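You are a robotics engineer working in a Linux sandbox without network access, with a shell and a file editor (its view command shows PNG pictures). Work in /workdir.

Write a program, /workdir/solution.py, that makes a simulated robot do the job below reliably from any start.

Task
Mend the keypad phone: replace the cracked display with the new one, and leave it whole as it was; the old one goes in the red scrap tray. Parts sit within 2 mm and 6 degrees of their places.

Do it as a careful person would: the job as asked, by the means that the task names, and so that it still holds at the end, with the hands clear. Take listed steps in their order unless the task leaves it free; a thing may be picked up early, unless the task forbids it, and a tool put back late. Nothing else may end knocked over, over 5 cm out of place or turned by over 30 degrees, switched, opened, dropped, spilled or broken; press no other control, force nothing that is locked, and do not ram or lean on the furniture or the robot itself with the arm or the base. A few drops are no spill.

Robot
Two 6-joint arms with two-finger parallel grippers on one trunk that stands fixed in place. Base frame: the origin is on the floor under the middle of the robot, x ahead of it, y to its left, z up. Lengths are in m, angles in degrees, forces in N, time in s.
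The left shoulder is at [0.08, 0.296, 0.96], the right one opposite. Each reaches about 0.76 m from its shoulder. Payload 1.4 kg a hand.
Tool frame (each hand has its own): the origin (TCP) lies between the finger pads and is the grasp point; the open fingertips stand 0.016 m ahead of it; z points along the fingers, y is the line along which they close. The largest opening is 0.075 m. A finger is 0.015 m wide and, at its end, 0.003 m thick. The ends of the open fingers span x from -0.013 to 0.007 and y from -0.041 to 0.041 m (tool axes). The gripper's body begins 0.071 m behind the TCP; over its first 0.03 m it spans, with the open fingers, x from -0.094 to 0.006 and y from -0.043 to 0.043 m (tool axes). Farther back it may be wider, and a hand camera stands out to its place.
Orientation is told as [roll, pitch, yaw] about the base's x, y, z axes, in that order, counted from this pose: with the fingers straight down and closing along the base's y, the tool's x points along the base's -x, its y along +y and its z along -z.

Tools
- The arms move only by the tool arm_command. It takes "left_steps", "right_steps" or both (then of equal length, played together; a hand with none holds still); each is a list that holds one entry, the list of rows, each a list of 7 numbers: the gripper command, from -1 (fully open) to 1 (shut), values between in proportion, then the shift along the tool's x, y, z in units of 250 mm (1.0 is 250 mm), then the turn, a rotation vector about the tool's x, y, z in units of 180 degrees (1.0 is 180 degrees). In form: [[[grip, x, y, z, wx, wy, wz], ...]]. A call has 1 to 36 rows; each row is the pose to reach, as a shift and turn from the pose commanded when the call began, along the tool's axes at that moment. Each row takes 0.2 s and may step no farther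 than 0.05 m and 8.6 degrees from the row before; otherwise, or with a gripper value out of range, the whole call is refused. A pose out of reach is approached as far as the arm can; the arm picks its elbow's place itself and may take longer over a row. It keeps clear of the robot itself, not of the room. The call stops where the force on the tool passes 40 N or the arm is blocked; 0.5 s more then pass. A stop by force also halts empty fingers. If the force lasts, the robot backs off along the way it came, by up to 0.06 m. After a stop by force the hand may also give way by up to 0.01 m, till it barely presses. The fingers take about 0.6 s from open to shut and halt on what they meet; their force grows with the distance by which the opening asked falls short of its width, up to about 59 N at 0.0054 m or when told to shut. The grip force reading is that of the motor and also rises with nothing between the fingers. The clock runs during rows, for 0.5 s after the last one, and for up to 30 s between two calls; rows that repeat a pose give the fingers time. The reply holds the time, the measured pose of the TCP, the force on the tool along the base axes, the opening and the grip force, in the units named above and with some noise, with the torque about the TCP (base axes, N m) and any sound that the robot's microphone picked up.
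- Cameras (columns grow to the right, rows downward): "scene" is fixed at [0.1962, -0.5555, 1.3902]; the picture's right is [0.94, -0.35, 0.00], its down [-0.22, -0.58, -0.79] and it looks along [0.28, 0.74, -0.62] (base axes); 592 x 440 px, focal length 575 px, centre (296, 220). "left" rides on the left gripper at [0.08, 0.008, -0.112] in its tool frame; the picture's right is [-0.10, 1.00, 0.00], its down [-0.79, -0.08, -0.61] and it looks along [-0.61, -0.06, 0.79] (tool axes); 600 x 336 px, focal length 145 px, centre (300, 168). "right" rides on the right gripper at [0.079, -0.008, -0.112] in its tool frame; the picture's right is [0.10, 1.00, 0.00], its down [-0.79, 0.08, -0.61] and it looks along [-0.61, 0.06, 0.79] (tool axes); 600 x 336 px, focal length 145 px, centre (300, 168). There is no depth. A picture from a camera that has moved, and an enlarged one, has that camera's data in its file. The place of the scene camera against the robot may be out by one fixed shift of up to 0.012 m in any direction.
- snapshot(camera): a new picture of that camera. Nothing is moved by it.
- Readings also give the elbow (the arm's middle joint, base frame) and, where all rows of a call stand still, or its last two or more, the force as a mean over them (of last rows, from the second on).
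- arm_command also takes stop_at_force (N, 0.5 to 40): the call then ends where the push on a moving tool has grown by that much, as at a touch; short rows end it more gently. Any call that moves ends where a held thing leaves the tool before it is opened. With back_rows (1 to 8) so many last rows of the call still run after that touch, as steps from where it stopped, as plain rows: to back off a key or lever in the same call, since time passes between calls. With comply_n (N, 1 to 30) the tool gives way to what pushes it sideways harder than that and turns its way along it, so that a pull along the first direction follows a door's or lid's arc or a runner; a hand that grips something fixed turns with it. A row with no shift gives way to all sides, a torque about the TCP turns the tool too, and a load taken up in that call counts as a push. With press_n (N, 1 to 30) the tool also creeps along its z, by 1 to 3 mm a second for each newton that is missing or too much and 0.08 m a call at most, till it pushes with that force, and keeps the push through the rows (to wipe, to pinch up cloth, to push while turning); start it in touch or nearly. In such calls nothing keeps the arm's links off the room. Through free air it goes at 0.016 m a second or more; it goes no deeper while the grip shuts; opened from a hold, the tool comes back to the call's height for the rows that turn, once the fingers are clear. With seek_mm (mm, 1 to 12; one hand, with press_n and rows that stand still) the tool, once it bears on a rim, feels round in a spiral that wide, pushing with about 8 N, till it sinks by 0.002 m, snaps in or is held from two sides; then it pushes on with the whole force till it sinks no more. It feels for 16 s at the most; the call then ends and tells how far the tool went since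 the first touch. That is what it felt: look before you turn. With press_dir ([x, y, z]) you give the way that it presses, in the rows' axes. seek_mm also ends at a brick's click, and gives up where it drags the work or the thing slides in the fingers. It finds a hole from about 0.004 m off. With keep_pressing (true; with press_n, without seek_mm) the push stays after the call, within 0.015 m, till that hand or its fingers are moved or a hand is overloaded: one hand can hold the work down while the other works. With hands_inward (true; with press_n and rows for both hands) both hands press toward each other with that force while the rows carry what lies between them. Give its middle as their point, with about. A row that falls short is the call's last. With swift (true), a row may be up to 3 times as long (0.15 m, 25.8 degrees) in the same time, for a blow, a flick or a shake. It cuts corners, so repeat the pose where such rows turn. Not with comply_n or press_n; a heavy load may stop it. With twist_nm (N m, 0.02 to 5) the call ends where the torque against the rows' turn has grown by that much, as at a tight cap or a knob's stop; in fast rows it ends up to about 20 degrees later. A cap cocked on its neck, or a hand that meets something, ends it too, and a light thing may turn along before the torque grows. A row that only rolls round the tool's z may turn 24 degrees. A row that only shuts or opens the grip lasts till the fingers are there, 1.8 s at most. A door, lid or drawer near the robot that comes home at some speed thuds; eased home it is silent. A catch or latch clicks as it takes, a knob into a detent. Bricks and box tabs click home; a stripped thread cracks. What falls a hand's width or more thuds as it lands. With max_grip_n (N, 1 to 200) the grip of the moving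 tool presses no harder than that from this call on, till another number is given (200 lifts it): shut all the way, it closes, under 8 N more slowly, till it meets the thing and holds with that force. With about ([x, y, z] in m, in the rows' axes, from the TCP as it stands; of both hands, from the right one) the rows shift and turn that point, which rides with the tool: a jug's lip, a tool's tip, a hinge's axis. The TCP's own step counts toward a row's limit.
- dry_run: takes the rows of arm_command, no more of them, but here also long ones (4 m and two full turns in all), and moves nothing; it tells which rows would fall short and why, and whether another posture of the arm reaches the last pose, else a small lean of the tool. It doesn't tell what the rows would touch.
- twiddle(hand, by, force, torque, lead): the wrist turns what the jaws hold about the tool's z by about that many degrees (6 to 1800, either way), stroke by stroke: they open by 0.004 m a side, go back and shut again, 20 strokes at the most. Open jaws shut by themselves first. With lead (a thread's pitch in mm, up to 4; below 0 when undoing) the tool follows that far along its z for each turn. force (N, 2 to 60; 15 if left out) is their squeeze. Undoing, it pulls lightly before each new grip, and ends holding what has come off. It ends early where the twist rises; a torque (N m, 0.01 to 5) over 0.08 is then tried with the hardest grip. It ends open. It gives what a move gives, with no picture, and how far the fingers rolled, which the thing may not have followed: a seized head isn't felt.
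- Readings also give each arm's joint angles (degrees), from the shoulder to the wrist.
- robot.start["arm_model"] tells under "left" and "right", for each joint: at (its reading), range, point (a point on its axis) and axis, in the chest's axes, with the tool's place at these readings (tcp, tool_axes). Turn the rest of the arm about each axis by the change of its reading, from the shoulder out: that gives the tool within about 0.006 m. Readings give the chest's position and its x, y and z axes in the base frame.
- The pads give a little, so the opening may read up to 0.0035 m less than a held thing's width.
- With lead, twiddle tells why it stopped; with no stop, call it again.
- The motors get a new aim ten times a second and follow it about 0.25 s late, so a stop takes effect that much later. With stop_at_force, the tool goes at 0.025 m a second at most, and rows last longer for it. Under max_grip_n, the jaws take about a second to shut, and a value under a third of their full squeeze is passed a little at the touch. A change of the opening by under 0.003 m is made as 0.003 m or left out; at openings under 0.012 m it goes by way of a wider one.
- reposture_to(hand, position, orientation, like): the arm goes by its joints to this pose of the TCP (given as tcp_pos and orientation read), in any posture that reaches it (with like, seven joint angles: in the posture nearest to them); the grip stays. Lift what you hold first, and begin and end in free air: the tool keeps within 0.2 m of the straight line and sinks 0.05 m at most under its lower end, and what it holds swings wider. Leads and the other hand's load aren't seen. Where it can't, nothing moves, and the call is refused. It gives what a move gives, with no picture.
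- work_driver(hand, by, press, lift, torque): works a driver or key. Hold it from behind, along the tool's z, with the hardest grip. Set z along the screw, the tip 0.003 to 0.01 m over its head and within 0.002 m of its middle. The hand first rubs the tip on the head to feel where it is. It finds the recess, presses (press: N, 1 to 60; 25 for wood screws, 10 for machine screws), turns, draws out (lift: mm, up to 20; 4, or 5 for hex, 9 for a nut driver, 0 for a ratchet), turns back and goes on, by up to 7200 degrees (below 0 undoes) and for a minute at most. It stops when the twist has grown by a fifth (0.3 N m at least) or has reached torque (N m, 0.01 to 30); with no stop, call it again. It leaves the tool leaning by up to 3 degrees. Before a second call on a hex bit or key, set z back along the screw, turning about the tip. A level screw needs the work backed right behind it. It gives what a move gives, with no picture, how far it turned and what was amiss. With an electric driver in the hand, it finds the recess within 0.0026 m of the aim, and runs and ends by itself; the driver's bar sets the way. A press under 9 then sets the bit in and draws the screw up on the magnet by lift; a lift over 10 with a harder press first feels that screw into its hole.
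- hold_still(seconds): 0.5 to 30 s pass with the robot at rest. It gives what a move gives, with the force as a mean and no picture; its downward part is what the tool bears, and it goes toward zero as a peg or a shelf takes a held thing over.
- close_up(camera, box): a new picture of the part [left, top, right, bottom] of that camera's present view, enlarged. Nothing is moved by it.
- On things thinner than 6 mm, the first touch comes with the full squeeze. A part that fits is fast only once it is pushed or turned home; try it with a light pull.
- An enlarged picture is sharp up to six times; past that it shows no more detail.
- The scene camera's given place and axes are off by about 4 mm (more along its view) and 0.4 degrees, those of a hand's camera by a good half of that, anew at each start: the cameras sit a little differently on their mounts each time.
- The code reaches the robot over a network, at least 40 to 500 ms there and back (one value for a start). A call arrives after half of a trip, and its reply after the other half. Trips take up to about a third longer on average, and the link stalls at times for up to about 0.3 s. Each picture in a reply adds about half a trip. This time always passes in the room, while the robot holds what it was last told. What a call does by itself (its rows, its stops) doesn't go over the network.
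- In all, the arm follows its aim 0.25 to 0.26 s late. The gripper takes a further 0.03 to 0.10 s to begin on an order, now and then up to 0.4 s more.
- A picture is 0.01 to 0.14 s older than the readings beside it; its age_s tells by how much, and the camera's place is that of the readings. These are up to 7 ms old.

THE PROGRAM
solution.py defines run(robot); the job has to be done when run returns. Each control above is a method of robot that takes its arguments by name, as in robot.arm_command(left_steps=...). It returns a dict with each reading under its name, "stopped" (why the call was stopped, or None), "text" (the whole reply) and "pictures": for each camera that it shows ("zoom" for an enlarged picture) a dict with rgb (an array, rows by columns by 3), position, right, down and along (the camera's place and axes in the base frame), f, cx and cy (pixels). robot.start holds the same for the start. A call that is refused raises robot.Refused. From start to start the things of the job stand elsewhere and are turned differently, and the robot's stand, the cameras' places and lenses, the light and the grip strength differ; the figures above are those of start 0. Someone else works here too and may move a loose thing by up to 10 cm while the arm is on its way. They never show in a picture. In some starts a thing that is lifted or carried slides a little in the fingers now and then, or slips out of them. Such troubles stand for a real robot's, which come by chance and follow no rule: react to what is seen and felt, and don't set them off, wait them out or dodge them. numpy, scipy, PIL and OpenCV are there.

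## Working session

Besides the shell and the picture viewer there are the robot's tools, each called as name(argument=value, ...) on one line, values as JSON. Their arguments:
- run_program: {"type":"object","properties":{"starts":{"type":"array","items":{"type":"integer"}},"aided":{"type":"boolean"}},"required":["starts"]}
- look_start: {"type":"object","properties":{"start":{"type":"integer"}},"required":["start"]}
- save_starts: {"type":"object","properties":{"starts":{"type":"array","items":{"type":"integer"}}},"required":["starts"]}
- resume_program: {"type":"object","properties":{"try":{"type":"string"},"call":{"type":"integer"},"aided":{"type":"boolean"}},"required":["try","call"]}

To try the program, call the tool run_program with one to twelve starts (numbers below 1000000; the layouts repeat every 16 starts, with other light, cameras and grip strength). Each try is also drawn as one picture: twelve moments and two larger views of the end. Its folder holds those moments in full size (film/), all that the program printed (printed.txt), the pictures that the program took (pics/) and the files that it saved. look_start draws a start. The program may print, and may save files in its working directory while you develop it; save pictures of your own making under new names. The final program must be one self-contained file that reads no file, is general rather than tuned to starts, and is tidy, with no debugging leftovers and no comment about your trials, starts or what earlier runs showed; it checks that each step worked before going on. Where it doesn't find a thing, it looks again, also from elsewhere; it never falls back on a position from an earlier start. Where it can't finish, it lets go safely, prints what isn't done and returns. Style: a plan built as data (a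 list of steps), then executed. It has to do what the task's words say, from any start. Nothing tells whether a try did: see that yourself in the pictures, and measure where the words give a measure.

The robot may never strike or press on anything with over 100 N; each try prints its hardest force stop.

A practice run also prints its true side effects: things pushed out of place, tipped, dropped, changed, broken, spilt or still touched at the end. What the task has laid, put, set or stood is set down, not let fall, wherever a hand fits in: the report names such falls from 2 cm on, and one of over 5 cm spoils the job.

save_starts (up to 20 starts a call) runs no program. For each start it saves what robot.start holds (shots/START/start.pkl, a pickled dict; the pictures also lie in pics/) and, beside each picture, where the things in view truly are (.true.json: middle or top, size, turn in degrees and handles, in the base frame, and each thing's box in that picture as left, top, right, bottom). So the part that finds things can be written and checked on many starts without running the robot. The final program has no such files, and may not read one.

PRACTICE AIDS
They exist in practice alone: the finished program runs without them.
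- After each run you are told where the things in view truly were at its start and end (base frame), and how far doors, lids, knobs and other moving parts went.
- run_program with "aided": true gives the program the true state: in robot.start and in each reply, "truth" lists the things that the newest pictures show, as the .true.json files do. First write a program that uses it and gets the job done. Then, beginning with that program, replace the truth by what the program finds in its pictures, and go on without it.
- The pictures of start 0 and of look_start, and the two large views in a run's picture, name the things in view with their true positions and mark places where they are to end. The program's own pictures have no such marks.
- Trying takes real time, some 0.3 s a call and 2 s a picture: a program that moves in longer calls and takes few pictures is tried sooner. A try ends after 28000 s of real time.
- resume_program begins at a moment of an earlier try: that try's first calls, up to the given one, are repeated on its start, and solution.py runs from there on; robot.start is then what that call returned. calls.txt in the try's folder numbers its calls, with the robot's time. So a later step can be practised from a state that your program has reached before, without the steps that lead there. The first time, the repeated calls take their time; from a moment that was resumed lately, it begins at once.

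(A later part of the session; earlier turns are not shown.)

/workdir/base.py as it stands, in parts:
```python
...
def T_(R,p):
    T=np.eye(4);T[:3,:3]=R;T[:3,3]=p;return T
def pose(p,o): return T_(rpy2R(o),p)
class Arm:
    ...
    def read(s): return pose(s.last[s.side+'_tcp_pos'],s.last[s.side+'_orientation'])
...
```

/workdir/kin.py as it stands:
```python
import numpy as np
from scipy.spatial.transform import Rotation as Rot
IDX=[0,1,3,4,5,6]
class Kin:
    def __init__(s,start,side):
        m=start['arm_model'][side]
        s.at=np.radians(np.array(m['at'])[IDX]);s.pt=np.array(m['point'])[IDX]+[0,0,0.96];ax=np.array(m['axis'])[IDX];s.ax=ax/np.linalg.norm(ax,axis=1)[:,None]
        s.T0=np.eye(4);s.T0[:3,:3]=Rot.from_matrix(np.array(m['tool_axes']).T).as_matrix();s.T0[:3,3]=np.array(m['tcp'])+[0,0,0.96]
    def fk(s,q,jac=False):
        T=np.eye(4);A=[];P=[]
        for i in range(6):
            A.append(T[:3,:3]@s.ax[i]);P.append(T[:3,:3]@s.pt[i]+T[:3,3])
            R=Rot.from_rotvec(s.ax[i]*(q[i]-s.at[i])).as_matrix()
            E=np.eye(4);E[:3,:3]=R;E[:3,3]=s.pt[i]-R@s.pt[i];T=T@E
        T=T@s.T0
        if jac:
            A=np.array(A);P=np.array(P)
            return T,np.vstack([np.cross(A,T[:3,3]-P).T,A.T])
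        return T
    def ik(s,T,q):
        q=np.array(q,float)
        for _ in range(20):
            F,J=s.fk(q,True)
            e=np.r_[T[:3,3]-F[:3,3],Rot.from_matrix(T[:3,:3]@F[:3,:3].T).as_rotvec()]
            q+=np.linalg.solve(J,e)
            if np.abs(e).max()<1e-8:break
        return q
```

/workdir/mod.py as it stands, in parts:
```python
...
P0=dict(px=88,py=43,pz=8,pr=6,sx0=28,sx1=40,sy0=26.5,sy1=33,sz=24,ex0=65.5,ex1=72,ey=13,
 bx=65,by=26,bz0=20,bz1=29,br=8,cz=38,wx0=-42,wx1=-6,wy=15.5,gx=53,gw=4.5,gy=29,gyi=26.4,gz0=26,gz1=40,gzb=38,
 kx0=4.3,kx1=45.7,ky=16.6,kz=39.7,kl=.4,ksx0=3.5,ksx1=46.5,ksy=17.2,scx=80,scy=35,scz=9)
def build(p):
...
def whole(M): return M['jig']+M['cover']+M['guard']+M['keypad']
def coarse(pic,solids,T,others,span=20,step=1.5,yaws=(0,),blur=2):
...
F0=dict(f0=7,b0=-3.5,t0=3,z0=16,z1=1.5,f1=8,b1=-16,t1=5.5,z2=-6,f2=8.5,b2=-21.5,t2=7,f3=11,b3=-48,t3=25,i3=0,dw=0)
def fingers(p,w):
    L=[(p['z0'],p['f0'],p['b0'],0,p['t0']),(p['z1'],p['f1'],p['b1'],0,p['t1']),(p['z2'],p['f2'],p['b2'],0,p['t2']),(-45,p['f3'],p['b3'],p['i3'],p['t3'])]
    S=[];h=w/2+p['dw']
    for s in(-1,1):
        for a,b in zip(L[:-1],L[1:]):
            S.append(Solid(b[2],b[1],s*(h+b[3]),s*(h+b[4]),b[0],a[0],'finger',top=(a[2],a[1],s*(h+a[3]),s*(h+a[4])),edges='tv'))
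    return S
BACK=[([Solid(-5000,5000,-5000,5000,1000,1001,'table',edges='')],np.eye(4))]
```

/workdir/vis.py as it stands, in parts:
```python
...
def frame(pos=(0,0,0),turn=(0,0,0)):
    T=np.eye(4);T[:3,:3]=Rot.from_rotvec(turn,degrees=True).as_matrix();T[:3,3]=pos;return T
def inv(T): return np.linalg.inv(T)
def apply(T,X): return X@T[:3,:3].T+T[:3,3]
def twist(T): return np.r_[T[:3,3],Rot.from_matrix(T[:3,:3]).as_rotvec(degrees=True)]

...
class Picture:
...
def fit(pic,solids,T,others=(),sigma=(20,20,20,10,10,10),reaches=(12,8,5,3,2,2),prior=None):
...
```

View /workdir/m.png

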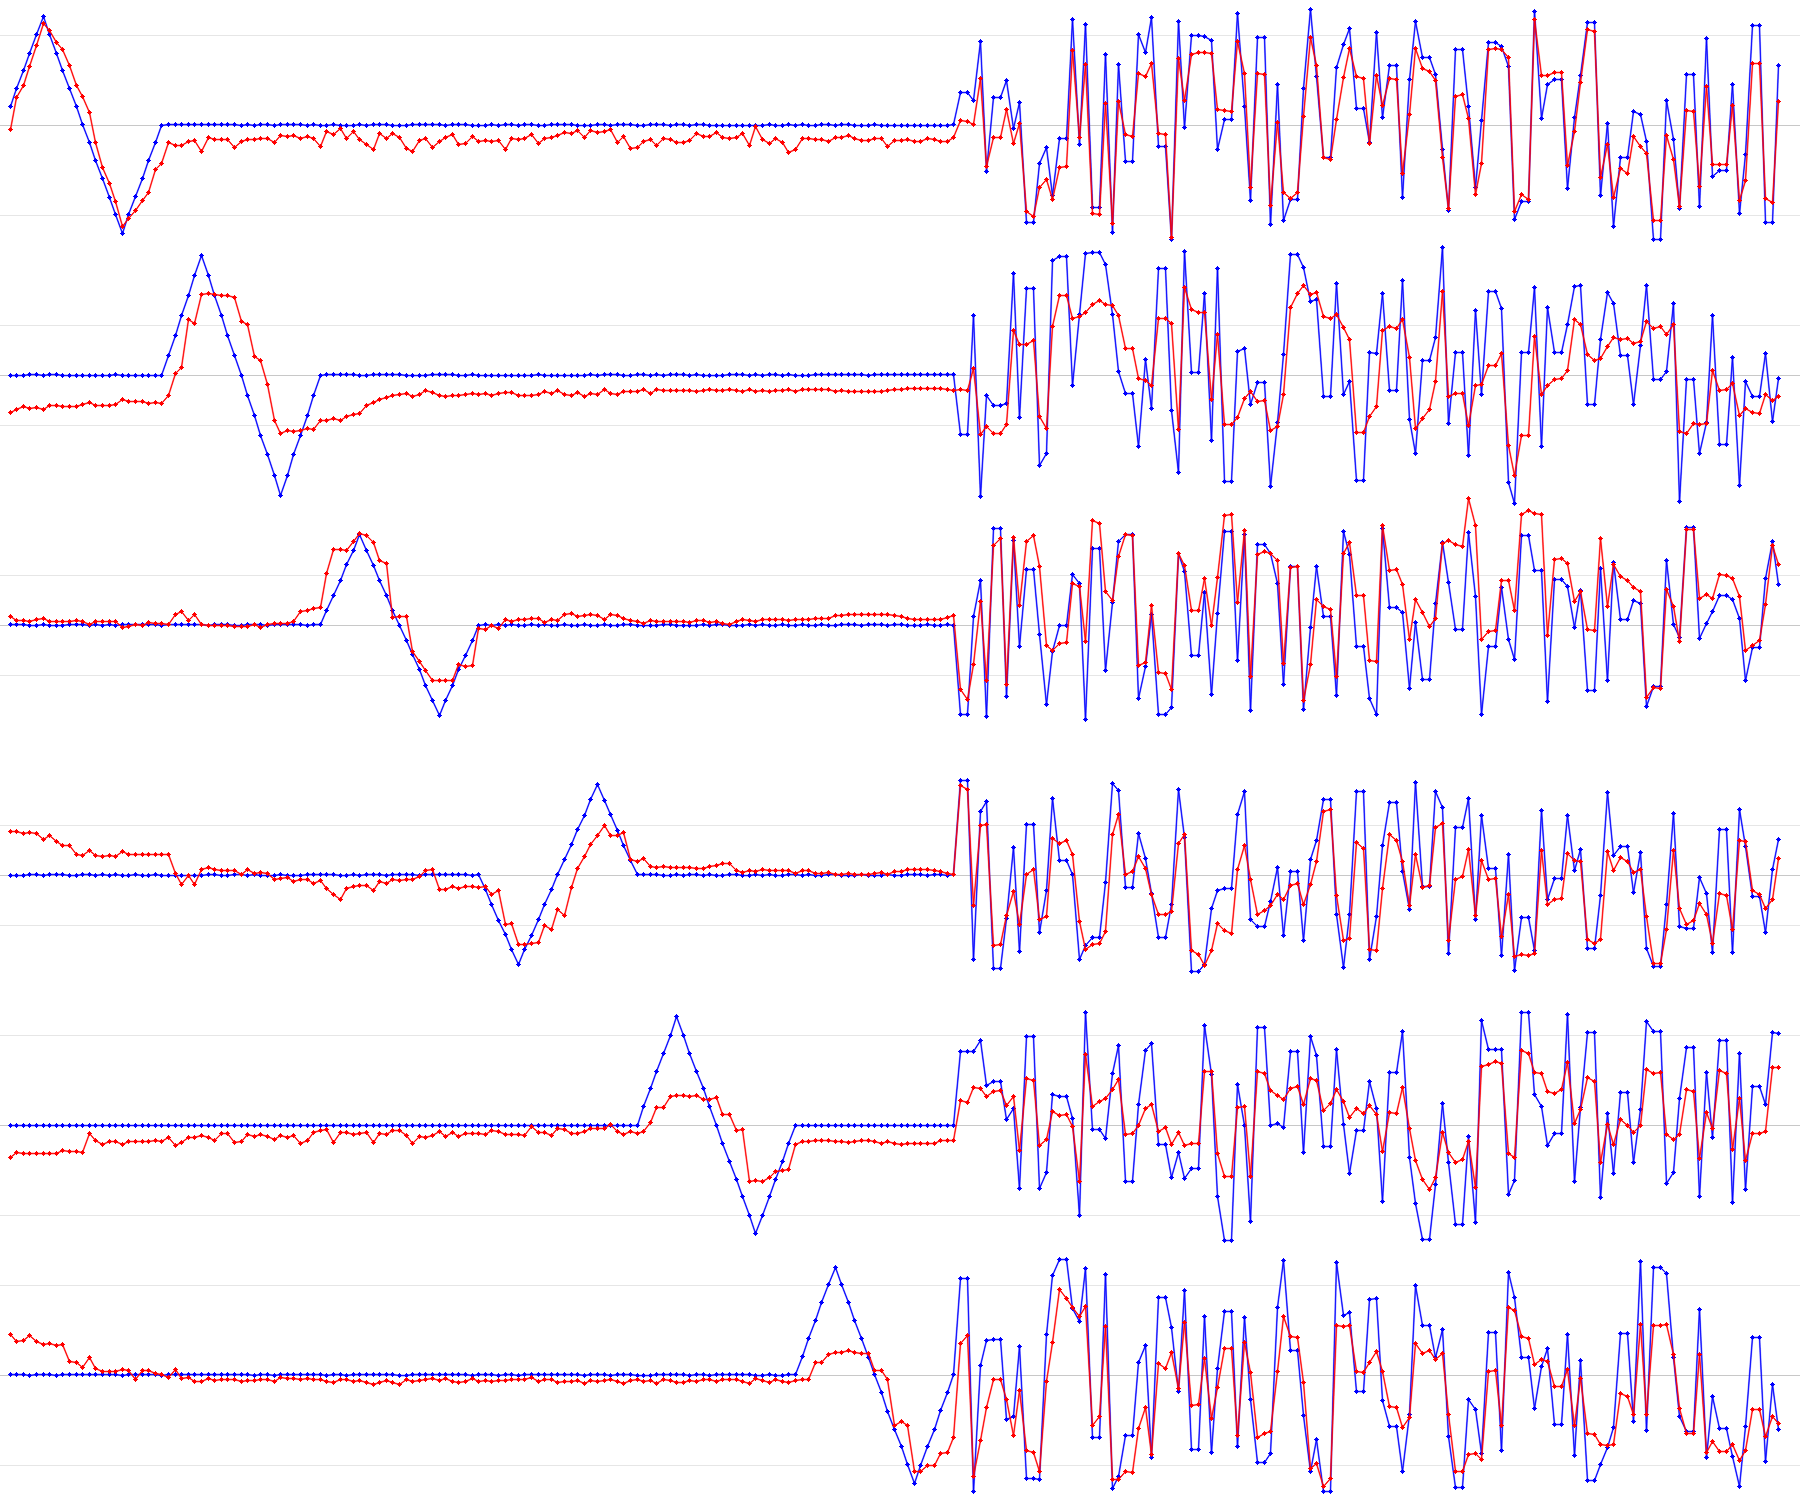

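View /workdir/m2.png

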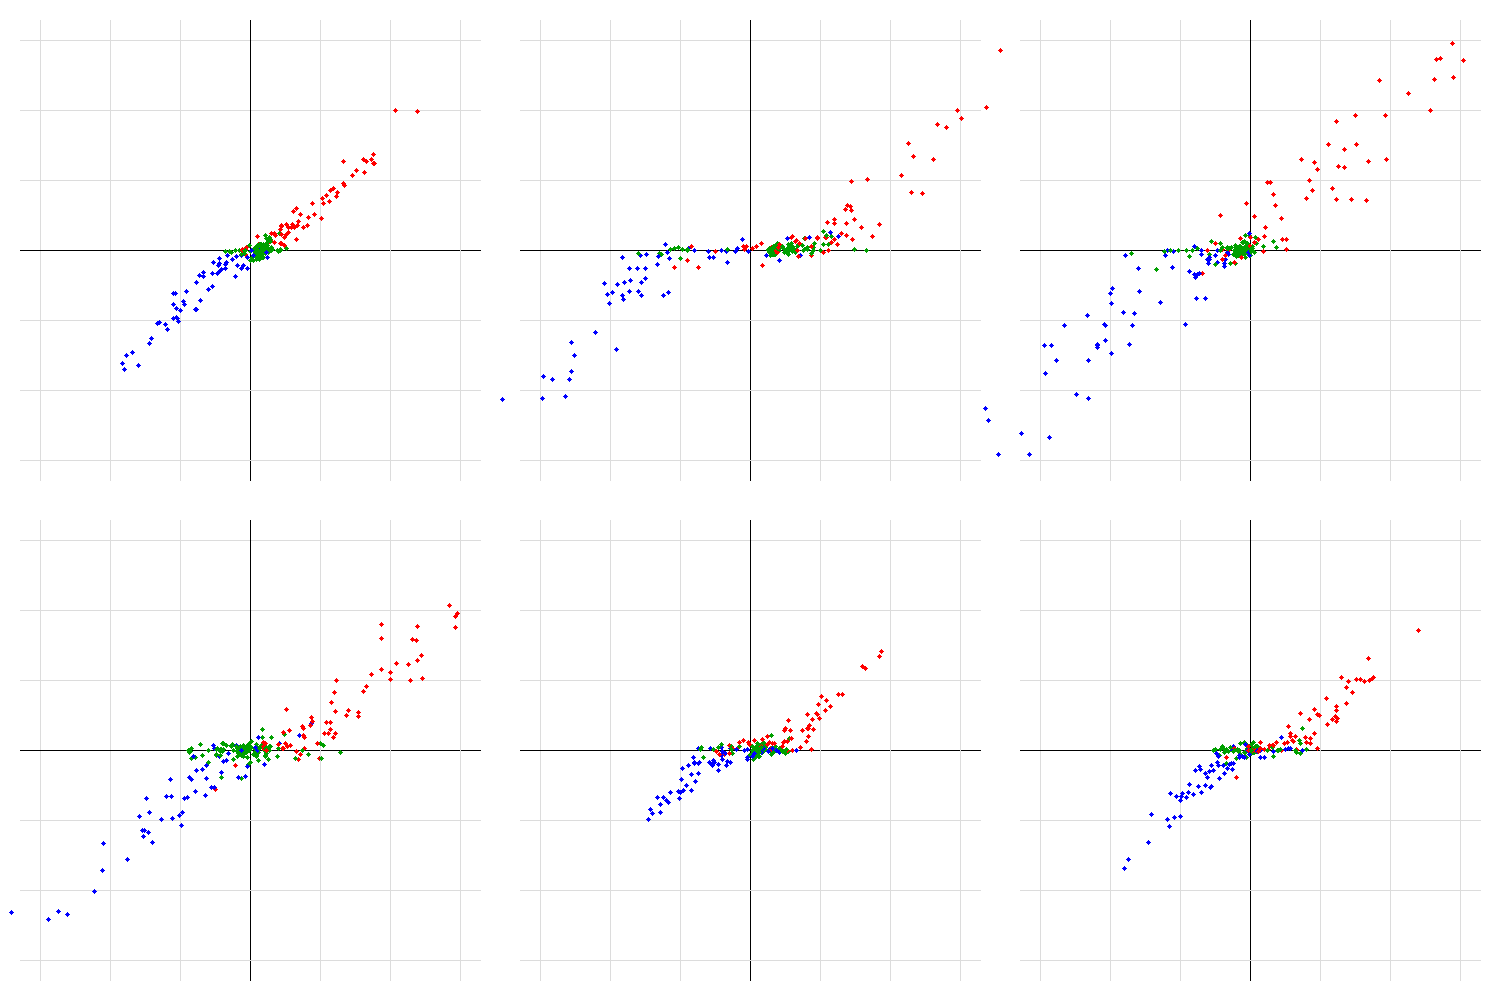

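```bash
cd /workdir
cat > reach.py <<'EOF'
import pickle,json,numpy as np
from kin import *
from base import pose,T_
np.set_printoptions(suppress=True,linewidth=200,precision=0)
st=pickle.load(open('shots/0/start.pkl','rb'))
K={s:Kin(st,s) for s in('left','right')}
LIM=np.array([[-148,173],[-88,118],[14,175],[-88,88],[2,178],[-118,118]])
def ik(side,T):
    k=K[side];sg=1 if side=='left' else -1
    az=np.degrees(np.arctan2(-(T[1,3]-.3*sg)*sg,T[0,3]-.06))
    yaw=np.degrees(np.arctan2(-T[1,0],-T[0,0]))
    q=np.radians([az,50,70,60,90,np.clip(((sg*yaw+az)+180)%360-180,-150,150)])
    for _ in range(60):
        F,J=k.fk(q,True);e=np.r_[T[:3,3]-F[:3,3],.2*Rot.from_matrix(T[:3,:3]@F[:3,:3].T).as_rotvec()];J[3:]*=.2
        d=np.linalg.solve(J.T@J+1e-5*np.eye(6),J.T@e);q+=d*min(1,.3/np.abs(d).max())
        if np.abs(e).max()<1e-5:break
    q=np.degrees(q)
    return q,np.abs(e).max()<1e-3 and ((q>LIM[:,0]+3)&(q<LIM[:,1]-3)).all() and q[2]>38
def tool(p,yaw,tilt):
    R=pose([0,0,0],[0,0,yaw])[:3,:3]@Rot.from_rotvec([0,-tilt,0],degrees=True).as_matrix()
    return T_(R,np.array(p)-R@[.0015,0,.016])
def opts(pts,yaws=(-90,90)):
    o=[]
    for side in K:
        for yaw in yaws:
            for tilt in sorted(range(-45,50,5),key=abs):
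                r=[ik(side,tool(np.array(p)+[0,0,h],yaw,tilt)) for p in pts for h in(0,.04)]
                if all(ok for q,ok in r): o.append(f'{side[0]}{yaw:+.0f}/{tilt}(J3 {min(q[2] for q,_ in r):.0f})');break
    return ' '.join(o)
if __name__=='__main__':
  print(tool([0,0,0],-90,20).round(2)*100)
  seen=set()
  for s in range(16):
    d={t['name']:t for t in json.load(open(f'shots/{s}/pics/000_scene.true.json'))['things']}
    x,y,_=d['keypad phone body']['centre'];nd=d['new display']
    print(s,(x,y),'new',nd['centre'],nd['yaw'],opts([nd['centre']],(nd['yaw'],nd['yaw']+180)))
    if (x,y) in seen: continue
    seen.add((x,y))
    for n,dy in(('g+',.053),('disp',.024),('cover',0),('key',-.025),('g-',-.053)): print('     ',n,opts([[x,y+dy,.772]]))
    print('      tray',opts([[x+.02-.015,y-.3+.02,.746]],(-90,-45,0,45,90)))
EOF
python3 reach.py
```

```text
[[ -0. 100.   0.  -0.]
 [ 94.   0. -34.   0.]
 [-34.   0. -94.   2.]
 [  0.   0.   0. 100.]]
0 (0.5, 0.135) new [0.478, 0.289, 0.755] -99.0 l-99/0(J3 90) l+81/0(J3 86)
      g+ l-90/0(J3 68) l+90/0(J3 77)
      disp l-90/0(J3 62) l+90/0(J3 75)
      cover l-90/0(J3 57) l+90/0(J3 73) r+90/45(J3 40)
      key l-90/0(J3 50) l+90/0(J3 70) r+90/40(J3 40)
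      g- l-90/0(J3 38) l+90/0(J3 65) r+90/35(J3 40)
      tray l-45/35(J3 39) r-90/0(J3 74) r-45/0(J3 57) r+0/0(J3 42) r+45/0(J3 43) r+90/0(J3 60)
1 (0.4, 0.085) new [0.291, 0.145, 0.755] -80.0 l-80/0(J3 121) l+100/-20(J3 149) r+100/10(J3 50)
      g+ l-90/0(J3 94) l+90/0(J3 107) r+90/25(J3 48)
      disp l-90/0(J3 89) l+90/0(J3 103) r+90/20(J3 50)
      cover l-90/0(J3 84) l+90/-5(J3 104) r+90/15(J3 51)
      key l-90/0(J3 78) l+90/-15(J3 107) r+90/5(J3 38)
      g- l-90/0(J3 70) l+90/-35(J3 115) r+90/0(J3 43)
      tray l-90/35(J3 44) l-45/30(J3 42) r-90/0(J3 111) r-45/0(J3 101) r+0/0(J3 95) r+45/0(J3 96) r+90/0(J3 104)
2 (0.4, 0.085) new [0.278, 0.222, 0.755] -68.0 l-68/0(J3 133) l+112/-10(J3 152) r+112/30(J3 50)
3 (0.4, 0.035) new [0.274, 0.233, 0.755] -69.0 l-69/0(J3 135) l+111/-5(J3 151) r+111/30(J3 45)
      g+ l-90/0(J3 85) l+90/-5(J3 104) r+90/15(J3 49)
      disp l-90/0(J3 78) l+90/-15(J3 107) r+90/5(J3 39)
      cover l-90/0(J3 71) l+90/-30(J3 113) r+90/0(J3 41)
      key l-90/0(J3 62) r+90/0(J3 54)
      g- l-90/0(J3 51) r+90/0(J3 65)
      tray l-90/45(J3 41) l-45/40(J3 42) r-90/0(J3 113) r-45/0(J3 103) r+0/0(J3 98) r+45/0(J3 100) r+90/0(J3 109)
4 (0.5, 0.035) new [0.509, 0.215, 0.755] -119.0 l-119/0(J3 79) l+61/0(J3 67)
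      g+ l-90/0(J3 41) l+90/0(J3 66) r+90/40(J3 49)
      disp l-90/10(J3 47) l+90/0(J3 60) r+90/30(J3 39)
      cover l-90/15(J3 47) l+90/-5(J3 61) r+90/30(J3 49)
      key l-90/20(J3 46) l+90/-20(J3 71) r+90/25(J3 48)
      g- l-90/25(J3 45) r-90/-15(J3 67) r+90/15(J3 39)
      tray r-90/0(J3 80) r-45/0(J3 65) r+0/0(J3 57) r+45/0(J3 61) r+90/0(J3 75)
5 (0.45, -0.015) new [0.388, 0.214, 0.755] -91.0 l-91/0(J3 110) l+89/0(J3 116) r+89/35(J3 40)
      g+ l-90/0(J3 51) l+90/-15(J3 89) r+90/15(J3 47)
      disp l-90/5(J3 48) l+90/-40(J3 100) r+90/5(J3 38)
      cover l-90/10(J3 47) r-90/-30(J3 96) r+90/0(J3 40)
      key l-90/15(J3 46) r-90/-15(J3 90) r+90/0(J3 52)
      g- l-90/20(J3 44) r-90/-5(J3 86) r+90/0(J3 62)
      tray r-90/0(J3 97) r-45/0(J3 86) r+0/0(J3 82) r+45/0(J3 86) r+90/0(J3 97)
6 (0.5, 0.135) new [0.402, 0.251, 0.755] -102.0 l-102/0(J3 112) l+78/0(J3 110) r+78/45(J3 50)
7 (0.4, 0.035) new [0.394, 0.247, 0.755] -89.0 l-89/0(J3 111) l+91/0(J3 115) r+91/45(J3 44)
8 (0.45, 0.085) new [0.344, 0.187, 0.755] -70.0 l-70/0(J3 114) l+110/-20(J3 142) r+110/30(J3 46)
      g+ l-90/0(J3 79) l+90/0(J3 92) r+90/35(J3 47)
      disp l-90/0(J3 73) l+90/0(J3 88) r+90/30(J3 49)
      cover l-90/0(J3 67) l+90/0(J3 85) r+90/25(J3 48)
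      key l-90/0(J3 59) l+90/-5(J3 85) r+90/20(J3 48)
      g- l-90/0(J3 49) l+90/-20(J3 92) r+90/15(J3 50)
      tray l-90/45(J3 42) l-45/40(J3 53) r-90/0(J3 96) r-45/0(J3 84) r+0/0(J3 77) r+45/0(J3 78) r+90/0(J3 88)
9 (0.4, 0.035) new [0.38, 0.249, 0.755] -54.0 l-54/0(J3 108) l+126/-40(J3 147)
10 (0.5, 0.135) new [0.388, 0.253, 0.755] -95.0 l-95/0(J3 114) l+85/0(J3 116) r+85/45(J3 49)
11 (0.45, 0.035) new [0.344, 0.187, 0.755] -89.0 l-89/0(J3 117) l+91/0(J3 126) r+91/25(J3 47)
      g+ l-90/0(J3 68) l+90/0(J3 86) r+90/25(J3 47)
      disp l-90/0(J3 59) l+90/-5(J3 85) r+90/20(J3 49)
      cover l-90/0(J3 50) l+90/-15(J3 89) r+90/15(J3 49)
      key l-90/5(J3 48) l+90/-35(J3 98) r+90/10(J3 49)
      g- l-90/10(J3 46) r-90/-25(J3 94) r+90/0(J3 42)
      tray r-90/0(J3 98) r-45/0(J3 86) r+0/0(J3 80) r+45/0(J3 83) r+90/0(J3 93)
12 (0.55, 0.135) new [0.538, 0.374, 0.755] -86.0 l-86/0(J3 62) l+94/0(J3 58)
      g+ l-90/5(J3 42) l+90/0(J3 53)
      disp l-90/10(J3 40) l+90/0(J3 50)
      cover l-90/15(J3 40) l+90/0(J3 46)
      key l-90/20(J3 40) l+90/0(J3 40)
      g- l-90/25(J3 40) l+90/-5(J3 39)
      tray l-45/45(J3 44) r-90/0(J3 48) r-45/15(J3 46) r+0/15(J3 54) r+45/15(J3 53) r+90/15(J3 43)
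13 (0.45, -0.065) new [0.406, 0.118, 0.755] -91.0 l-91/0(J3 91) l+89/0(J3 104) r+89/20(J3 46)
      g+ l-90/10(J3 49) r-90/-30(J3 96) r+90/5(J3 49)
      disp l-90/15(J3 46) r-90/-15(J3 90) r+90/0(J3 52)
      cover l-90/20(J3 46) r-90/-5(J3 86) r+90/0(J3 61)
      key l-90/25(J3 46) r-90/0(J3 86) r+90/0(J3 68)
      g- l-90/30(J3 44) r-90/0(J3 89) r+90/0(J3 75)
      tray r-90/0(J3 94) r-45/0(J3 84) r+0/0(J3 81) r+45/0(J3 87) r+90/0(J3 98)
14 (0.4, 0.085) new [0.308, 0.246, 0.755] -105.0 l-105/0(J3 135) l+75/0(J3 134) r+75/30(J3 44)
15 (0.45, -0.015) new [0.344, 0.105, 0.755] -117.0 l-117/0(J3 110) l+63/0(J3 113) r+63/10(J3 54)
```

```bash
cd /workdir; python3 - <<'EOF'
s=open('mod.py').read()
s+='''
P0.update(px=88,py=43,pz=8,pr=6,sx0=28,sx1=40,sy0=27.6,sy1=33.25,sz=23.66,ex0=67,ex1=72.35,ey=13,bx=64.9,by=25.9,bz0=20.6,bz1=29,br=7,cz=36.8,wx0=-41.3,wx1=-6.7,wy=15,gx=53,gw=4.5,gy=28.95,gyi=26.2,gz0=26.3,gz1=40,gzb=38,kx0=4.6,kx1=45.4,ky=16.35,kz=39.8,kl=.5,ksx0=3.6,ksx1=46.4,ksy=17.4)
F0.update(f0=7,b0=-4,t0=2.75,z0=16,z1=1.8,f1=7,b1=-16.9,t1=5.26,z2=-11.5,f2=7.1,b2=-24.4,t2=7.55,f3=7.2,b3=-44.5,t3=21.4,i3=.3,dw=.05)
'''
open('mod.py','w').write(s)
EOF
cat > t5.py <<'EOF'
from mod import *
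import pickle,sys
from kin import Kin,IDX
from base import pose
from scipy.optimize import least_squares
np.set_printoptions(suppress=True,linewidth=200,precision=2)
st,log=pickle.load(open('runs/004_start0/log.pkl','rb'))
K=Kin(st,'left');M=build(P0);W=whole(M);TP=frame((500,135,740),(0,0,-90))
obs=[];last=st;q=None;dirs=np.zeros(6);link=None
for n,kw,r in log:
    if n=='arm_command':
        last=r;q=K.ik(pose(r['left_tcp_pos'],r['left_orientation']),np.radians(np.array(r['left_joint angles'])[IDX]))
        b=np.radians(.15)
        link=q.copy() if link is None else np.clip(link,q-b,q+b)
    if n=='close_up':
        pic=Picture(r['pictures']['zoom']);Tt=pose(np.array(last['left_tcp_pos'])*1000,last['left_orientation']);C=inv(Tt)@pic.pose
        Tf,qq,H,e=fit(pic,fingers(F0,75),inv(C),BACK,sigma=(3,3,3,.1,.1,.1),reaches=(16,12,8,5,3,2))
        oth=[(M['table'],None),(fingers(F0,75),Tf)]
        sc,T=coarse(pic,W,inv(pic.pose)@TP,oth,span=30,step=2,yaws=(-4,-2,0,2,4),blur=3)
        T,qu,H,e=fit(pic,W,T,oth,reaches=(12,12,8,8,5,3,2,2))
        obs.append((q.copy(),(link-q)/b,T,inv(Tf),qq));print(twist(inv(Tf)),round(qq,2),round(qu,2),np.sqrt(np.diag(np.linalg.inv(H))))
C=obs[1][3]
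def res(x):
    out=[]
    for q,d,T,_,_ in obs:
        F=K.fk(q+np.radians(x[:6]+x[6:12]*d));F[:3,3]*=1000
        e=twist(inv(TP)@F@C@frame(x[12:15],x[15:18])@T);out.append(e*[1,1,1,3,3,3])
    return np.r_[np.ravel(out),x[:6]*.05,x[6:12]*.3,x[12:15]*3,x[15:18]*1]
s=least_squares(res,np.zeros(18));print(s.x);print(res(s.x)[:6*len(obs)].reshape(-1,6)/[1,1,1,3,3,3])
EOF
python3 t5.py
```

```text
[  79.2     6.55 -110.78  -28.54  -31.31   91.87] 0.96 0.95 [0.18 0.08 0.24 0.16 0.19 0.08]
[  79.18    6.52 -110.79  -28.52  -31.3    91.83] 0.94 0.95 [0.17 0.08 0.23 0.15 0.18 0.08]
[  79.29    6.53 -110.74  -28.56  -31.36   91.82] 0.95 0.92 [0.18 0.09 0.24 0.16 0.19 0.09]
[  79.07    6.72 -110.82  -28.42  -31.34   91.84] 1.0 0.96 [0.16 0.07 0.2  0.14 0.18 0.07]
[  79.11    6.56 -110.8   -28.48  -31.3    91.84] 0.98 0.91 [0.16 0.08 0.19 0.15 0.18 0.07]
[  79.28    6.68 -110.71  -28.52  -31.4    91.83] 1.0 0.96 [0.17 0.08 0.23 0.15 0.18 0.08]
[  79.21    6.53 -110.75  -28.52  -31.34   91.8 ] 1.0 0.91 [0.14 0.08 0.19 0.15 0.19 0.07]
[  79.19    6.42 -110.8   -28.55  -31.28   91.81] 1.0 0.91 [0.15 0.07 0.2  0.15 0.17 0.07]
[  79.26    6.44 -110.74  -28.58  -31.32   91.81] 1.0 0.96 [0.17 0.08 0.23 0.15 0.19 0.08]
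[  79.06    6.63 -110.84  -28.42  -31.3    91.82] 1.0 0.95 [0.17 0.07 0.23 0.15 0.18 0.08]
[  79.23    6.53 -110.75  -28.52  -31.34   91.79] 0.98 0.96 [0.17 0.08 0.24 0.15 0.19 0.08]
[  79.24    6.54 -110.75  -28.53  -31.35   91.8 ] 1.0 0.95 [0.17 0.08 0.23 0.15 0.18 0.08]
[  79.2     6.68 -110.76  -28.51  -31.36   91.87] 1.0 0.96 [0.16 0.07 0.21 0.14 0.17 0.07]
[  79.21    6.46 -110.75  -28.56  -31.3    91.83] 0.96 0.9 [0.17 0.09 0.26 0.18 0.19 0.08]
[  79.19    6.5  -110.78  -28.53  -31.31   91.81] 1.0 0.95 [0.18 0.08 0.28 0.14 0.17 0.09]
[  79.17    6.64 -110.72  -28.5   -31.34   91.85] 0.92 0.93 [0.18 0.1  0.31 0.14 0.17 0.11]
[  79.12    6.7  -110.57  -28.47  -31.41   91.82] 0.78 0.92 [0.07 0.15 0.17 0.22 0.15 0.09]
[  79.11    6.64 -110.2   -28.52  -31.47   91.78] 0.67 0.91 [0.08 0.19 0.2  0.29 0.15 0.11]
[  79.25    6.84 -110.61  -28.44  -31.45   91.76] 0.75 0.96 [0.08 0.17 0.22 0.24 0.14 0.1 ]
[  79.39    6.82 -111.5   -28.39  -31.48   91.75] 0.82 0.86 [0.1  0.16 0.21 0.22 0.14 0.09]
[  79.25    6.69 -110.69  -28.52  -31.41   91.83] 0.91 0.93 [0.07 0.2  0.15 0.21 0.12 0.12]
[ 0.75 -1.86  3.13 -3.19  0.66 -1.24  0.15 -0.04 -0.03 -0.03 -0.12  0.03 -0.01  0.12  0.18 -0.24 -0.29  0.21]
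[[-0.38 -0.31 -0.52 -0.2  -0.06  0.05]
 [-0.21 -0.   -0.34 -0.18 -0.04  0.01]
 [-0.23  0.67  0.15 -0.13  0.17 -0.03]
 [ 0.55  0.84  1.19  0.12 -0.19  0.05]
 [ 0.12 -0.05  0.63  0.06 -0.22  0.04]
 [-0.51  0.17 -0.12 -0.05  0.05 -0.  ]
 [-0.2   0.45  0.72  0.04 -0.05 -0.03]
 [ 0.01 -0.73 -0.11 -0.09 -0.07 -0.04]
 [-0.16 -0.51 -0.58 -0.24  0.07 -0.06]
 [-0.22 -0.25  0.5  -0.07 -0.07 -0.04]
 [-0.69  0.18  0.6  -0.05  0.02 -0.05]
 [-0.32  0.46  0.07  0.06 -0.01 -0.01]
 [-0.17  0.38  0.38 -0.03 -0.02  0.02]
 [-0.73 -0.35  0.39 -0.12  0.02 -0.  ]
 [ 0.15  0.17  0.2  -0.2  -0.06 -0.02]
 [ 1.75  2.27  0.64 -0.08 -0.01  0.08]
 [ 0.89  0.4   0.29  0.01  0.02  0.06]
 [ 1.22  0.69  0.35 -0.06  0.17  0.05]
 [ 0.83  0.3  -0.6  -0.19  0.3   0.08]
 [ 0.37 -0.26 -1.72 -0.26  0.24  0.03]
 [-0.35 -1.35 -2.2   0.12 -0.13  0.27]]
```

```bash
cd /workdir; cat > arm.py <<'EOF'
JOINTS=[0,1,3,4,5,6]
DOWN=np.diag([-1.,1.,-1.,1.])
TIP=np.array([1.5,0,16.])
OPEN=75.
def read_pose(reply,side):
    T=frame(np.array(reply[side+'_tcp_pos'])*1000)
    T[:3,:3]=Rot.from_euler('xyz',reply[side+'_orientation'],degrees=True).as_matrix()
    return T@DOWN
def gap(A,B):
    """shift and turn from A to B in their common frame"""
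    return np.r_[B[:3,3]-A[:3,3],Rot.from_matrix(B[:3,:3]@A[:3,:3].T).as_rotvec(degrees=True)]
def rotation(v):
    a=np.linalg.norm(v)+1e-15;x,y,z=v/a;K=np.array([[0,-z,y],[z,0,-x],[-y,x,0]])
    return np.eye(3)+np.sin(a)*K+(1-np.cos(a))*K@K
class Chain:
    def __init__(s,start,side):
        m=start['arm_model'][side];chest=np.array([0,0,start['chest position'][2]])
        s.at=np.array(m['at'])[JOINTS];s.limits=np.array(m['range'])[JOINTS]
        s.points=(np.array(m['point'])[JOINTS]+chest)*1000;ax=np.array(m['axis'])[JOINTS];s.axes=ax/np.linalg.norm(ax,axis=1)[:,None]
        s.home=frame((np.array(m['tcp'])+chest)*1000);s.home[:3,:3]=Rot.from_matrix(np.array(m['tool_axes']).T).as_matrix()
    def forward(s,q,jac=False):
        R=np.eye(3);p=np.zeros(3);A=[];P=[]
        for ax,pt,a in zip(s.axes,s.points,np.radians(q-s.at)):
            A.append(R@ax);P.append(R@pt+p);R=R@rotation(ax*a);p=P[-1]-R@pt
        T=np.eye(4);T[:3,:3]=R;T[:3,3]=p;T=T@s.home
        if not jac: return T
        A=np.array(A)
        return T,np.vstack([np.cross(A,T[:3,3]-P).T*np.pi/180,A.T])
    def solve(s,T,q):
        q=np.array(q,float);w=np.array([1,1,1,3,3,3.])
        for _ in range(50):
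            F,J=s.forward(q,True);e=gap(F,T)*w;J=J*w[:,None]
            if np.abs(e).max()<1e-3: return q,True
            d=np.linalg.solve(J.T@J+1e-3*np.eye(6),J.T@e);q+=d*min(1,15/np.abs(d).max())
        return q,False
class Arm:
    DEAD=np.array([.25,1.1,.45,.7,.45,.5])
    def __init__(s,robot,side,base):
        s.robot=robot;s.side=side;s.chain=Chain(robot.start,side)
        s.cmd=read_pose(robot.start,side);s.q=s.chain.at.copy();s.slack=np.zeros(6);s.opening=OPEN
        s.x=np.r_[np.zeros(6),.15,np.zeros(5),base]
        s.P=np.diag(np.r_[1,2,3,3,2,2,np.full(6,.07),15,15,10,2]**2)
        s.take(robot.start)
        s.qc=s.q.copy();s.edge=np.array([-s.DEAD,s.DEAD])
        s.eye_given=inv(s.cmd)@Picture(robot.start['pictures'][side]).pose;s.eye=s.eye_given.copy()
    def moved(s,q):
        d=q-s.q;s.q=q;s.slack=np.clip(s.slack-d/.15,-1,1)
        s.P[:6,:6]+=np.diag(.04**2*np.minimum(1,np.abs(d)/.3)+.03**2*np.abs(d))
    def take(s,reply):
        s.reply=reply;s.width=reply[s.side+'_grip_width']*1000;s.squeeze=reply[s.side+'_grip_force']
        s.force=np.array(reply[s.side+'_force'])
        s.moved(s.chain.solve(read_pose(reply,s.side),np.array(reply[s.side+'_joint angles'])[JOINTS])[0])
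    def base(s,x=None):
        x=s.x if x is None else x
        return frame(x[12:15],(0,0,x[15]))
    def tool(s,x=None):
        x=s.x if x is None else x
        return s.base(x)@s.chain.forward(s.q+x[:6]+x[6:12]*s.slack)
    def camera(s): return s.tool()@s.eye
    def joints_for(s,T,seed=None):
        q,ok=s.chain.solve(inv(s.base())@T,(s.q if seed is None else seed)+s.x[:6])
        q=q-s.x[:6];b=s.x[6:12]
        slack=np.clip(s.slack-(q-b*s.slack-s.q)/.05,-1,1)
        return q-b*slack,ok
    def look(s,points,zoom=(2.4,5)):
        """close-up round these points of the camera frame"""
        p=s.robot.start['pictures'][s.side];size=np.array(p['rgb'].shape[1::-1])
        uv=[p['cx'],p['cy']]+p['f']*points[:,:2]/np.maximum(points[:,2:],30)
        half=size/2/np.clip((size/(np.ptp(uv,axis=0)+10)).min(),*zoom)
        mid=np.clip((uv.min(0)+uv.max(0))/2,half,size-half)
        reply=s.robot.close_up(camera=s.side,box=[int(round(v)) for v in np.r_[mid-half,mid+half]])
        pic=Picture(reply['pictures']['zoom'])
        s.moved(s.chain.solve(pic.pose@inv(s.eye_given),s.q)[0])
        return pic
    def correct(s,seen,H,place,loose=False):
        """seen: the thing's pose in the camera. Gives its place in the jig frame."""
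        def placed(u): return place@frame((u[16],u[17],0),(0,0,u[18]))
        def miss(u): return twist(inv(seen)@inv(s.tool(u[:16])@s.eye)@placed(u))
        u0=np.r_[s.x,0,0,0];P=np.zeros((19,19));P[:16,:16]=s.P;P[16:,16:]=np.eye(3)*(1e4 if loose else 0)
        R=np.linalg.inv(H)+np.diag([.05,.05,.05,.05,.05,.05])**2;u=u0
        for _ in range(3):
            r=miss(u);J=np.array([(miss(u+d)-r)/.01 for d in np.eye(19)*.01]).T
            K=P@J.T@np.linalg.inv(J@P@J.T+R);u=u0-K@(r+J@(u0-u))
        s.x=u[:16];s.P=((np.eye(19)-K@J)@P)[:16,:16]
        return placed(u)
    def send(s,poses,openings=None,**options):
        openings=[s.opening]*len(poses) if openings is None else openings
        for k in range(0,len(poses),36):
            rows=[]
            for T,w in zip(poses[k:k+36],openings[k:k+36]):
                d=twist(inv(s.cmd)@T);rows.append([float(v) for v in(1-2*w/OPEN,*(d[:3]/250),*(d[3:]/180))])
            s.take(s.robot.arm_command(**{s.side+'_steps':[rows]},**options))
            s.cmd=T;s.opening=w
        s.qc=s.chain.solve(s.cmd,s.q)[0]
        return s.reply['stopped']
    def step(s,goal,speed=4.,rest=0,**options):
        """one short move, with each joint's friction taken up"""
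        q0=s.q.copy();e=s.joints_for(goal)[0]-q0
        way=np.where(np.abs(e)>.06,np.sign(e),0);side=(way>0).astype(int);j=np.arange(6)
        lag=np.where(way!=0,s.edge[side,j],s.qc-q0);e=e*np.abs(way)
        n=int(np.ceil(max(np.linalg.norm(gap(s.tool(),goal)[:3])/speed,np.abs(e).max()/5,2)))
        path=[q0+lag+e*k/n for k in range(n+1)];path[0]=(path[0]+s.qc)/2
        stopped=s.send([s.chain.forward(q) for q in path+[path[-1]]*rest],**options)
        s.edge[side,j]+=.6*np.abs(way)*(s.qc-s.q-s.edge[side,j])
        return stopped
    def travel(s,goal,speed=35.,opening=None):
        q=s.joints_for(goal)[0];way=np.sign(q-s.q);side=(way>0).astype(int)
        end=s.chain.forward(q+np.where(np.abs(q-s.q)>1,s.edge[side,np.arange(6)],s.edge.mean(0)))
        d=gap(s.cmd,end);n=int(np.ceil(1.3*max(np.linalg.norm(d[:3])/speed,np.linalg.norm(d[3:])/8,1)))
        t=np.arange(1,n+1)/n;t=t-.04*np.sin(2*np.pi*t);poses=[]
        for k in t:
            T=frame(turn=d[3:]*k)@s.cmd;T[:3,3]=s.cmd[:3,3]+d[:3]*k;poses.append(T)
        if opening is not None: s.opening=opening
        return s.send(poses)
    def grip(s,opening,rows=4,**options):
        return s.send([s.cmd]*rows,[opening]*rows,**options)
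def hand_pose(tip,turn=0,tilt=0):
    """tool pose with the middle of the fingertips at tip"""
    return frame(tip,(0,0,turn))@DOWN@frame(turn=(0,-tilt,0))@frame(-TIP)
EOF
cat > dev.py <<'EOF'
import pickle,time
from PIL import Image
np.set_printoptions(suppress=True,linewidth=200,precision=2)
class Log:
    def __init__(s,robot): s.r=robot;s.start=robot.start;s.log=[];s.Refused=robot.Refused
    def __getattr__(s,n):
        f=getattr(s.r,n)
        def g(**kw):
            r=f(**kw);s.log.append((n,kw,r));return r
        return g
    def note(s,x): s.log.append(('note',x,None))
    def save(s): pickle.dump((s.start,s.log),open('log.pkl','wb'))
def truth(rep,name): return [t for t in rep['truth'] if t['name']==name]
def corners(S): return np.vstack([s.corners for s in S])
def setup(robot):
    c=truth(robot.start,'keypad phone body')[0]['centre'];B=inv(frame((c[0]*1000,c[1]*1000,740),(0,0,-90)))
    return [Arm(robot,s,[*B[:3,3],90]) for s in('left','right')]
def calib(a):
    F=fingers(F0,a.width);pic=a.look(apply(inv(a.eye),np.array([[7,-45,18],[7,45,18],[0,0,-15.]])),(5,5))
    T,q,H,e=fit(pic,F,inv(a.eye),BACK,sigma=(3,3,3,.1,.1,.1),reaches=(24,24,16,12,8,5,3,2));a.eye=inv(T);print('eye',twist(a.eye),q)
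def see(a,S,extra=(),wide=False,tag=None):
    M=build(P0);pic=a.look(apply(inv(a.camera()),corners(M['jig'])));T=inv(a.camera())
    oth=[(M['table'],None),(fingers(F0,a.width),inv(a.eye))]+list(extra)
    if wide: T=coarse(pic,S,T,oth,span=30,step=2,yaws=(-6,-4,-2,0,2,4,6),blur=3)[1]
    T,q,H,e=fit(pic,S,T,oth,reaches=(12,12,8,8,5,3,2,2) if wide else (8,5,3,2,2))
    before=a.tool();a.correct(T,H,np.eye(4))
    a.robot.note(('view',tag,T,a.eye.copy(),a.width))
    return q,gap(before,a.tool())
EOF
cat > mk.sh <<'EOF'
#!/bin/bash
cat vis.py <(grep -v '^from vis' mod.py) arm.py dev.py $1 > solution.py
EOF
chmod +x mk.sh; cat > e1.py <<'EOF'
def run(robot):
    robot=Log(robot);L,R=setup(robot);W=whole(build(P0))
    R.travel(R.base()@frame((250,-350,960))@DOWN)
    L.travel(hand_pose((-20,-60,150),0,15));calib(L)
    L.travel(hand_pose((0,0,100),0,15));print(*see(L,W,wide=True),L.x)
    rng=np.random.default_rng(1)
    for k in range(6):
        x=rng.uniform(-53,53);tilt=15
        L.travel(hand_pose((x,0,65),0,tilt));print('travel',*see(L,W),gap(hand_pose((x,0,65),0,tilt),L.tool()))
        for z in(55,55,55,55,55,55,55,48,48,48):
            G=hand_pose((x,0,z),0,tilt);L.step(G);e0=gap(G,L.tool());q,d=see(L,W)
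            print(z,'pred',e0,'seen',gap(G@frame(TIP),L.tool()@frame(TIP)),round(q,2),L.qc-L.q)
        L.travel(hand_pose((x,-30,100),0,tilt))
    print(L.x,L.edge)
    robot.save()
EOF
./mk.sh e1.py
```

```text
(no output)
```

run_program(starts=[11], aided=true)

```text
start 11: the program ran to its end; ended at 120 s after 143 calls; force stops 0; side effects: none; picture: runs/008_start11/film.png
truly, at the start (base frame, m): new display middle [0.344, 0.187, 0.755], turned -89.0 degrees; keypad middle [0.45, 0.01, 0.775], turned -90.0 degrees; keypad phone body middle [0.45, 0.035, 0.766], turned -90.0 degrees; steel retainer middle [0.45, 0.055, 0.772], turned -90.0 degrees; blue front cover middle [0.45, 0.035, 0.774], turned -90.0 degrees; yellow guard middle [0.45, 0.088, 0.773], turned -90.0 degrees; yellow guard middle [0.45, -0.018, 0.773], turned -90.0 degrees; cracked display middle [0.45, 0.059, 0.771], turned -90.0 degrees; red scrap tray inside top [0.47, -0.265, 0.744], turned -90.0 degrees; display rest board middle [0.344, 0.187, 0.746], turned -93.0 degrees; red scrap tray middle [0.47, -0.265, 0.751], turned -90.0 degrees; phone repair leaflet middle [0.628, 0.09, 0.873], turned -84.0 degrees
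truly, at the end (base frame, m): new display middle [0.344, 0.187, 0.755], turned -89.0 degrees; keypad middle [0.45, 0.01, 0.775], turned -90.0 degrees; keypad phone body middle [0.45, 0.035, 0.766], turned -90.0 degrees; steel retainer middle [0.45, 0.055, 0.772], turned -90.0 degrees; blue front cover middle [0.45, 0.035, 0.774], turned -90.0 degrees; yellow guard middle [0.45, 0.088, 0.773], turned -90.0 degrees; yellow guard middle [0.45, -0.018, 0.773], turned -90.0 degrees; cracked display middle [0.45, 0.059, 0.771], turned -90.0 degrees; red scrap tray inside top [0.47, -0.265, 0.744], turned -90.0 degrees; display rest board middle [0.344, 0.187, 0.746], turned -93.0 degrees; phone repair leaflet middle [0.628, 0.09, 0.873], turned -84.0 degrees; aluminium plunger middle [0.346, -0.591, 0.781], turned -90.0 degrees; red scrap tray middle [0.47, -0.265, 0.751], turned -90.0 degrees; aluminium plunger middle [0.402, -0.591, 0.781], turned -90.0 degrees; aluminium plunger middle [0.346, -0.643, 0.781], turned -90.0 degrees; green cartridge middle [0.458, -0.591, 0.789], turned -90.0 degrees
 1.19 -0.78  3.19  0.22 -0.12 -0.22] 0.9 [ 0.08 -0.93 -0.82  0.15  0.24 -0.34]
55 pred [ 1.49  2.79  0.78  0.53 -0.29 -0.25] seen [ 0.95  2.77  0.32  0.48 -0.25 -0.16] 0.93 [-0.35  1.05 -0.49 -0.11  0.23 -0.17]
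55 pred [ 1.31  0.8   0.47  0.13 -0.12  0.16] seen [ 0.76 -0.69 -0.23 -0.06  0.02  0.16] 0.93 [-0.04 -1.21  0.27  0.25  0.21  0.09]
55 pred [ 0.63 -0.02  0.2   0.04 -0.16 -0.01] seen [ 0.55 -0.61  0.77 -0.01 -0.17  0.02] 0.95 [-0.33 -1.02  0.11  0.27 -0.33 -0.43]
48 pred [-1.12 -0.93 -2.53 -0.44  0.23 -0.01] seen [-2.51 -1.39 -3.06 -0.56  0.29  0.18] 0.94 [-0.24  0.81  0.23 -0.46  0.49 -0.38]
48 pred [-1.21  1.23  0.14  0.    0.11  0.02] seen [-1.07 -0.19  0.02 -0.11  0.17 -0.08] 0.95 [ 0.19 -1.26 -0.35 -0.67  0.37 -0.24]
48 pred [ 0.93  0.59  1.79  0.32 -0.19 -0.06] seen [ 1.1  -0.28  2.07  0.25 -0.17 -0.17] 0.95 [ 0.09 -0.87  0.27 -0.42 -0.41  0.28]
travel 0.8926056338028169 [ 0.09  0.01  0.46  0.03 -0.01  0.02] [-0.87  2.28 -1.02 -0.07 -0.05  0.  ]
55 pred [ 0.27  1.58  1.68 -0.04 -0.06 -0.06] seen [-0.34  0.02  0.06 -0.27  0.12 -0.03] 0.91 [ 0.18  0.7   0.93 -0.98  0.46  0.32]
55 pred [-0.36 -0.01 -2.06 -0.08  0.12  0.21] seen [-0.16 -1.46 -2.67 -0.2   0.21  0.14] 0.92 [ 0.04 -1.58  0.59 -0.58  0.34  0.1 ]
55 pred [ 0.98  0.15  0.58  0.13 -0.07  0.  ] seen [ 0.64 -0.21  1.14  0.14 -0.08  0.09] 0.9 [-0.37 -1.36 -0.45  0.33 -0.57 -0.54]
55 pred [ 0.1   0.1   1.81  0.1  -0.04 -0.18] seen [-0.7  -0.38  1.28 -0.04  0.04 -0.07] 0.91 [-0.3   0.95 -0.31  0.05 -0.47 -0.28]
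55 pred [-0.95  0.69 -0.34 -0.08  0.03  0.12] seen [-0.84 -0.66 -0.94 -0.23  0.15  0.09] 0.9 [ 0.1   0.75 -0.2  -0.84 -0.5   0.18]
55 pred [ 1.95  2.85  1.82  0.66 -0.47 -0.13] seen [ 2.23  2.38  2.17  0.63 -0.48 -0.13] 0.91 [ 0.07 -1.32 -0.19 -0.27 -0.42 -0.22]
55 pred [ 0.18 -1.55 -1.25 -0.16  0.16 -0.17] seen [-1.19 -2.29 -2.35 -0.3   0.23 -0.05] 0.92 [-0.27  0.86  0.25  0.3   0.39  0.33]
48 pred [-0.9  -2.18 -1.71 -0.29  0.12  0.01] seen [-2.31 -3.71 -3.34 -0.56  0.31  0.14] 0.93 [-0.4   0.87 -0.1  -0.22 -0.47  0.13]
48 pred [-1.26 -0.44 -1.21 -0.06  0.17 -0.06] seen [-2.36 -0.65 -2.05 -0.21  0.27  0.07] 0.93 [-0.17  0.65 -0.45  0.22  0.27 -0.12]
48 pred [ 0.05  1.31  1.96 -0.    0.07  0.17] seen [-0.37 -0.46  0.31 -0.24  0.23  0.15] 0.92 [ 0.22 -1.67  0.08 -0.25 -0.63  0.15]
[  -0.39    0.19    1.03    3.13    1.18   -0.99    0.21    0.15    0.04    0.02    0.08    0.04   37.19 -436.11 -739.06   89.69] [[-0.21 -1.71  0.14 -0.37 -0.54 -0.13]
 [ 0.27  0.62  0.4  -0.11  0.28  0.27]]
```

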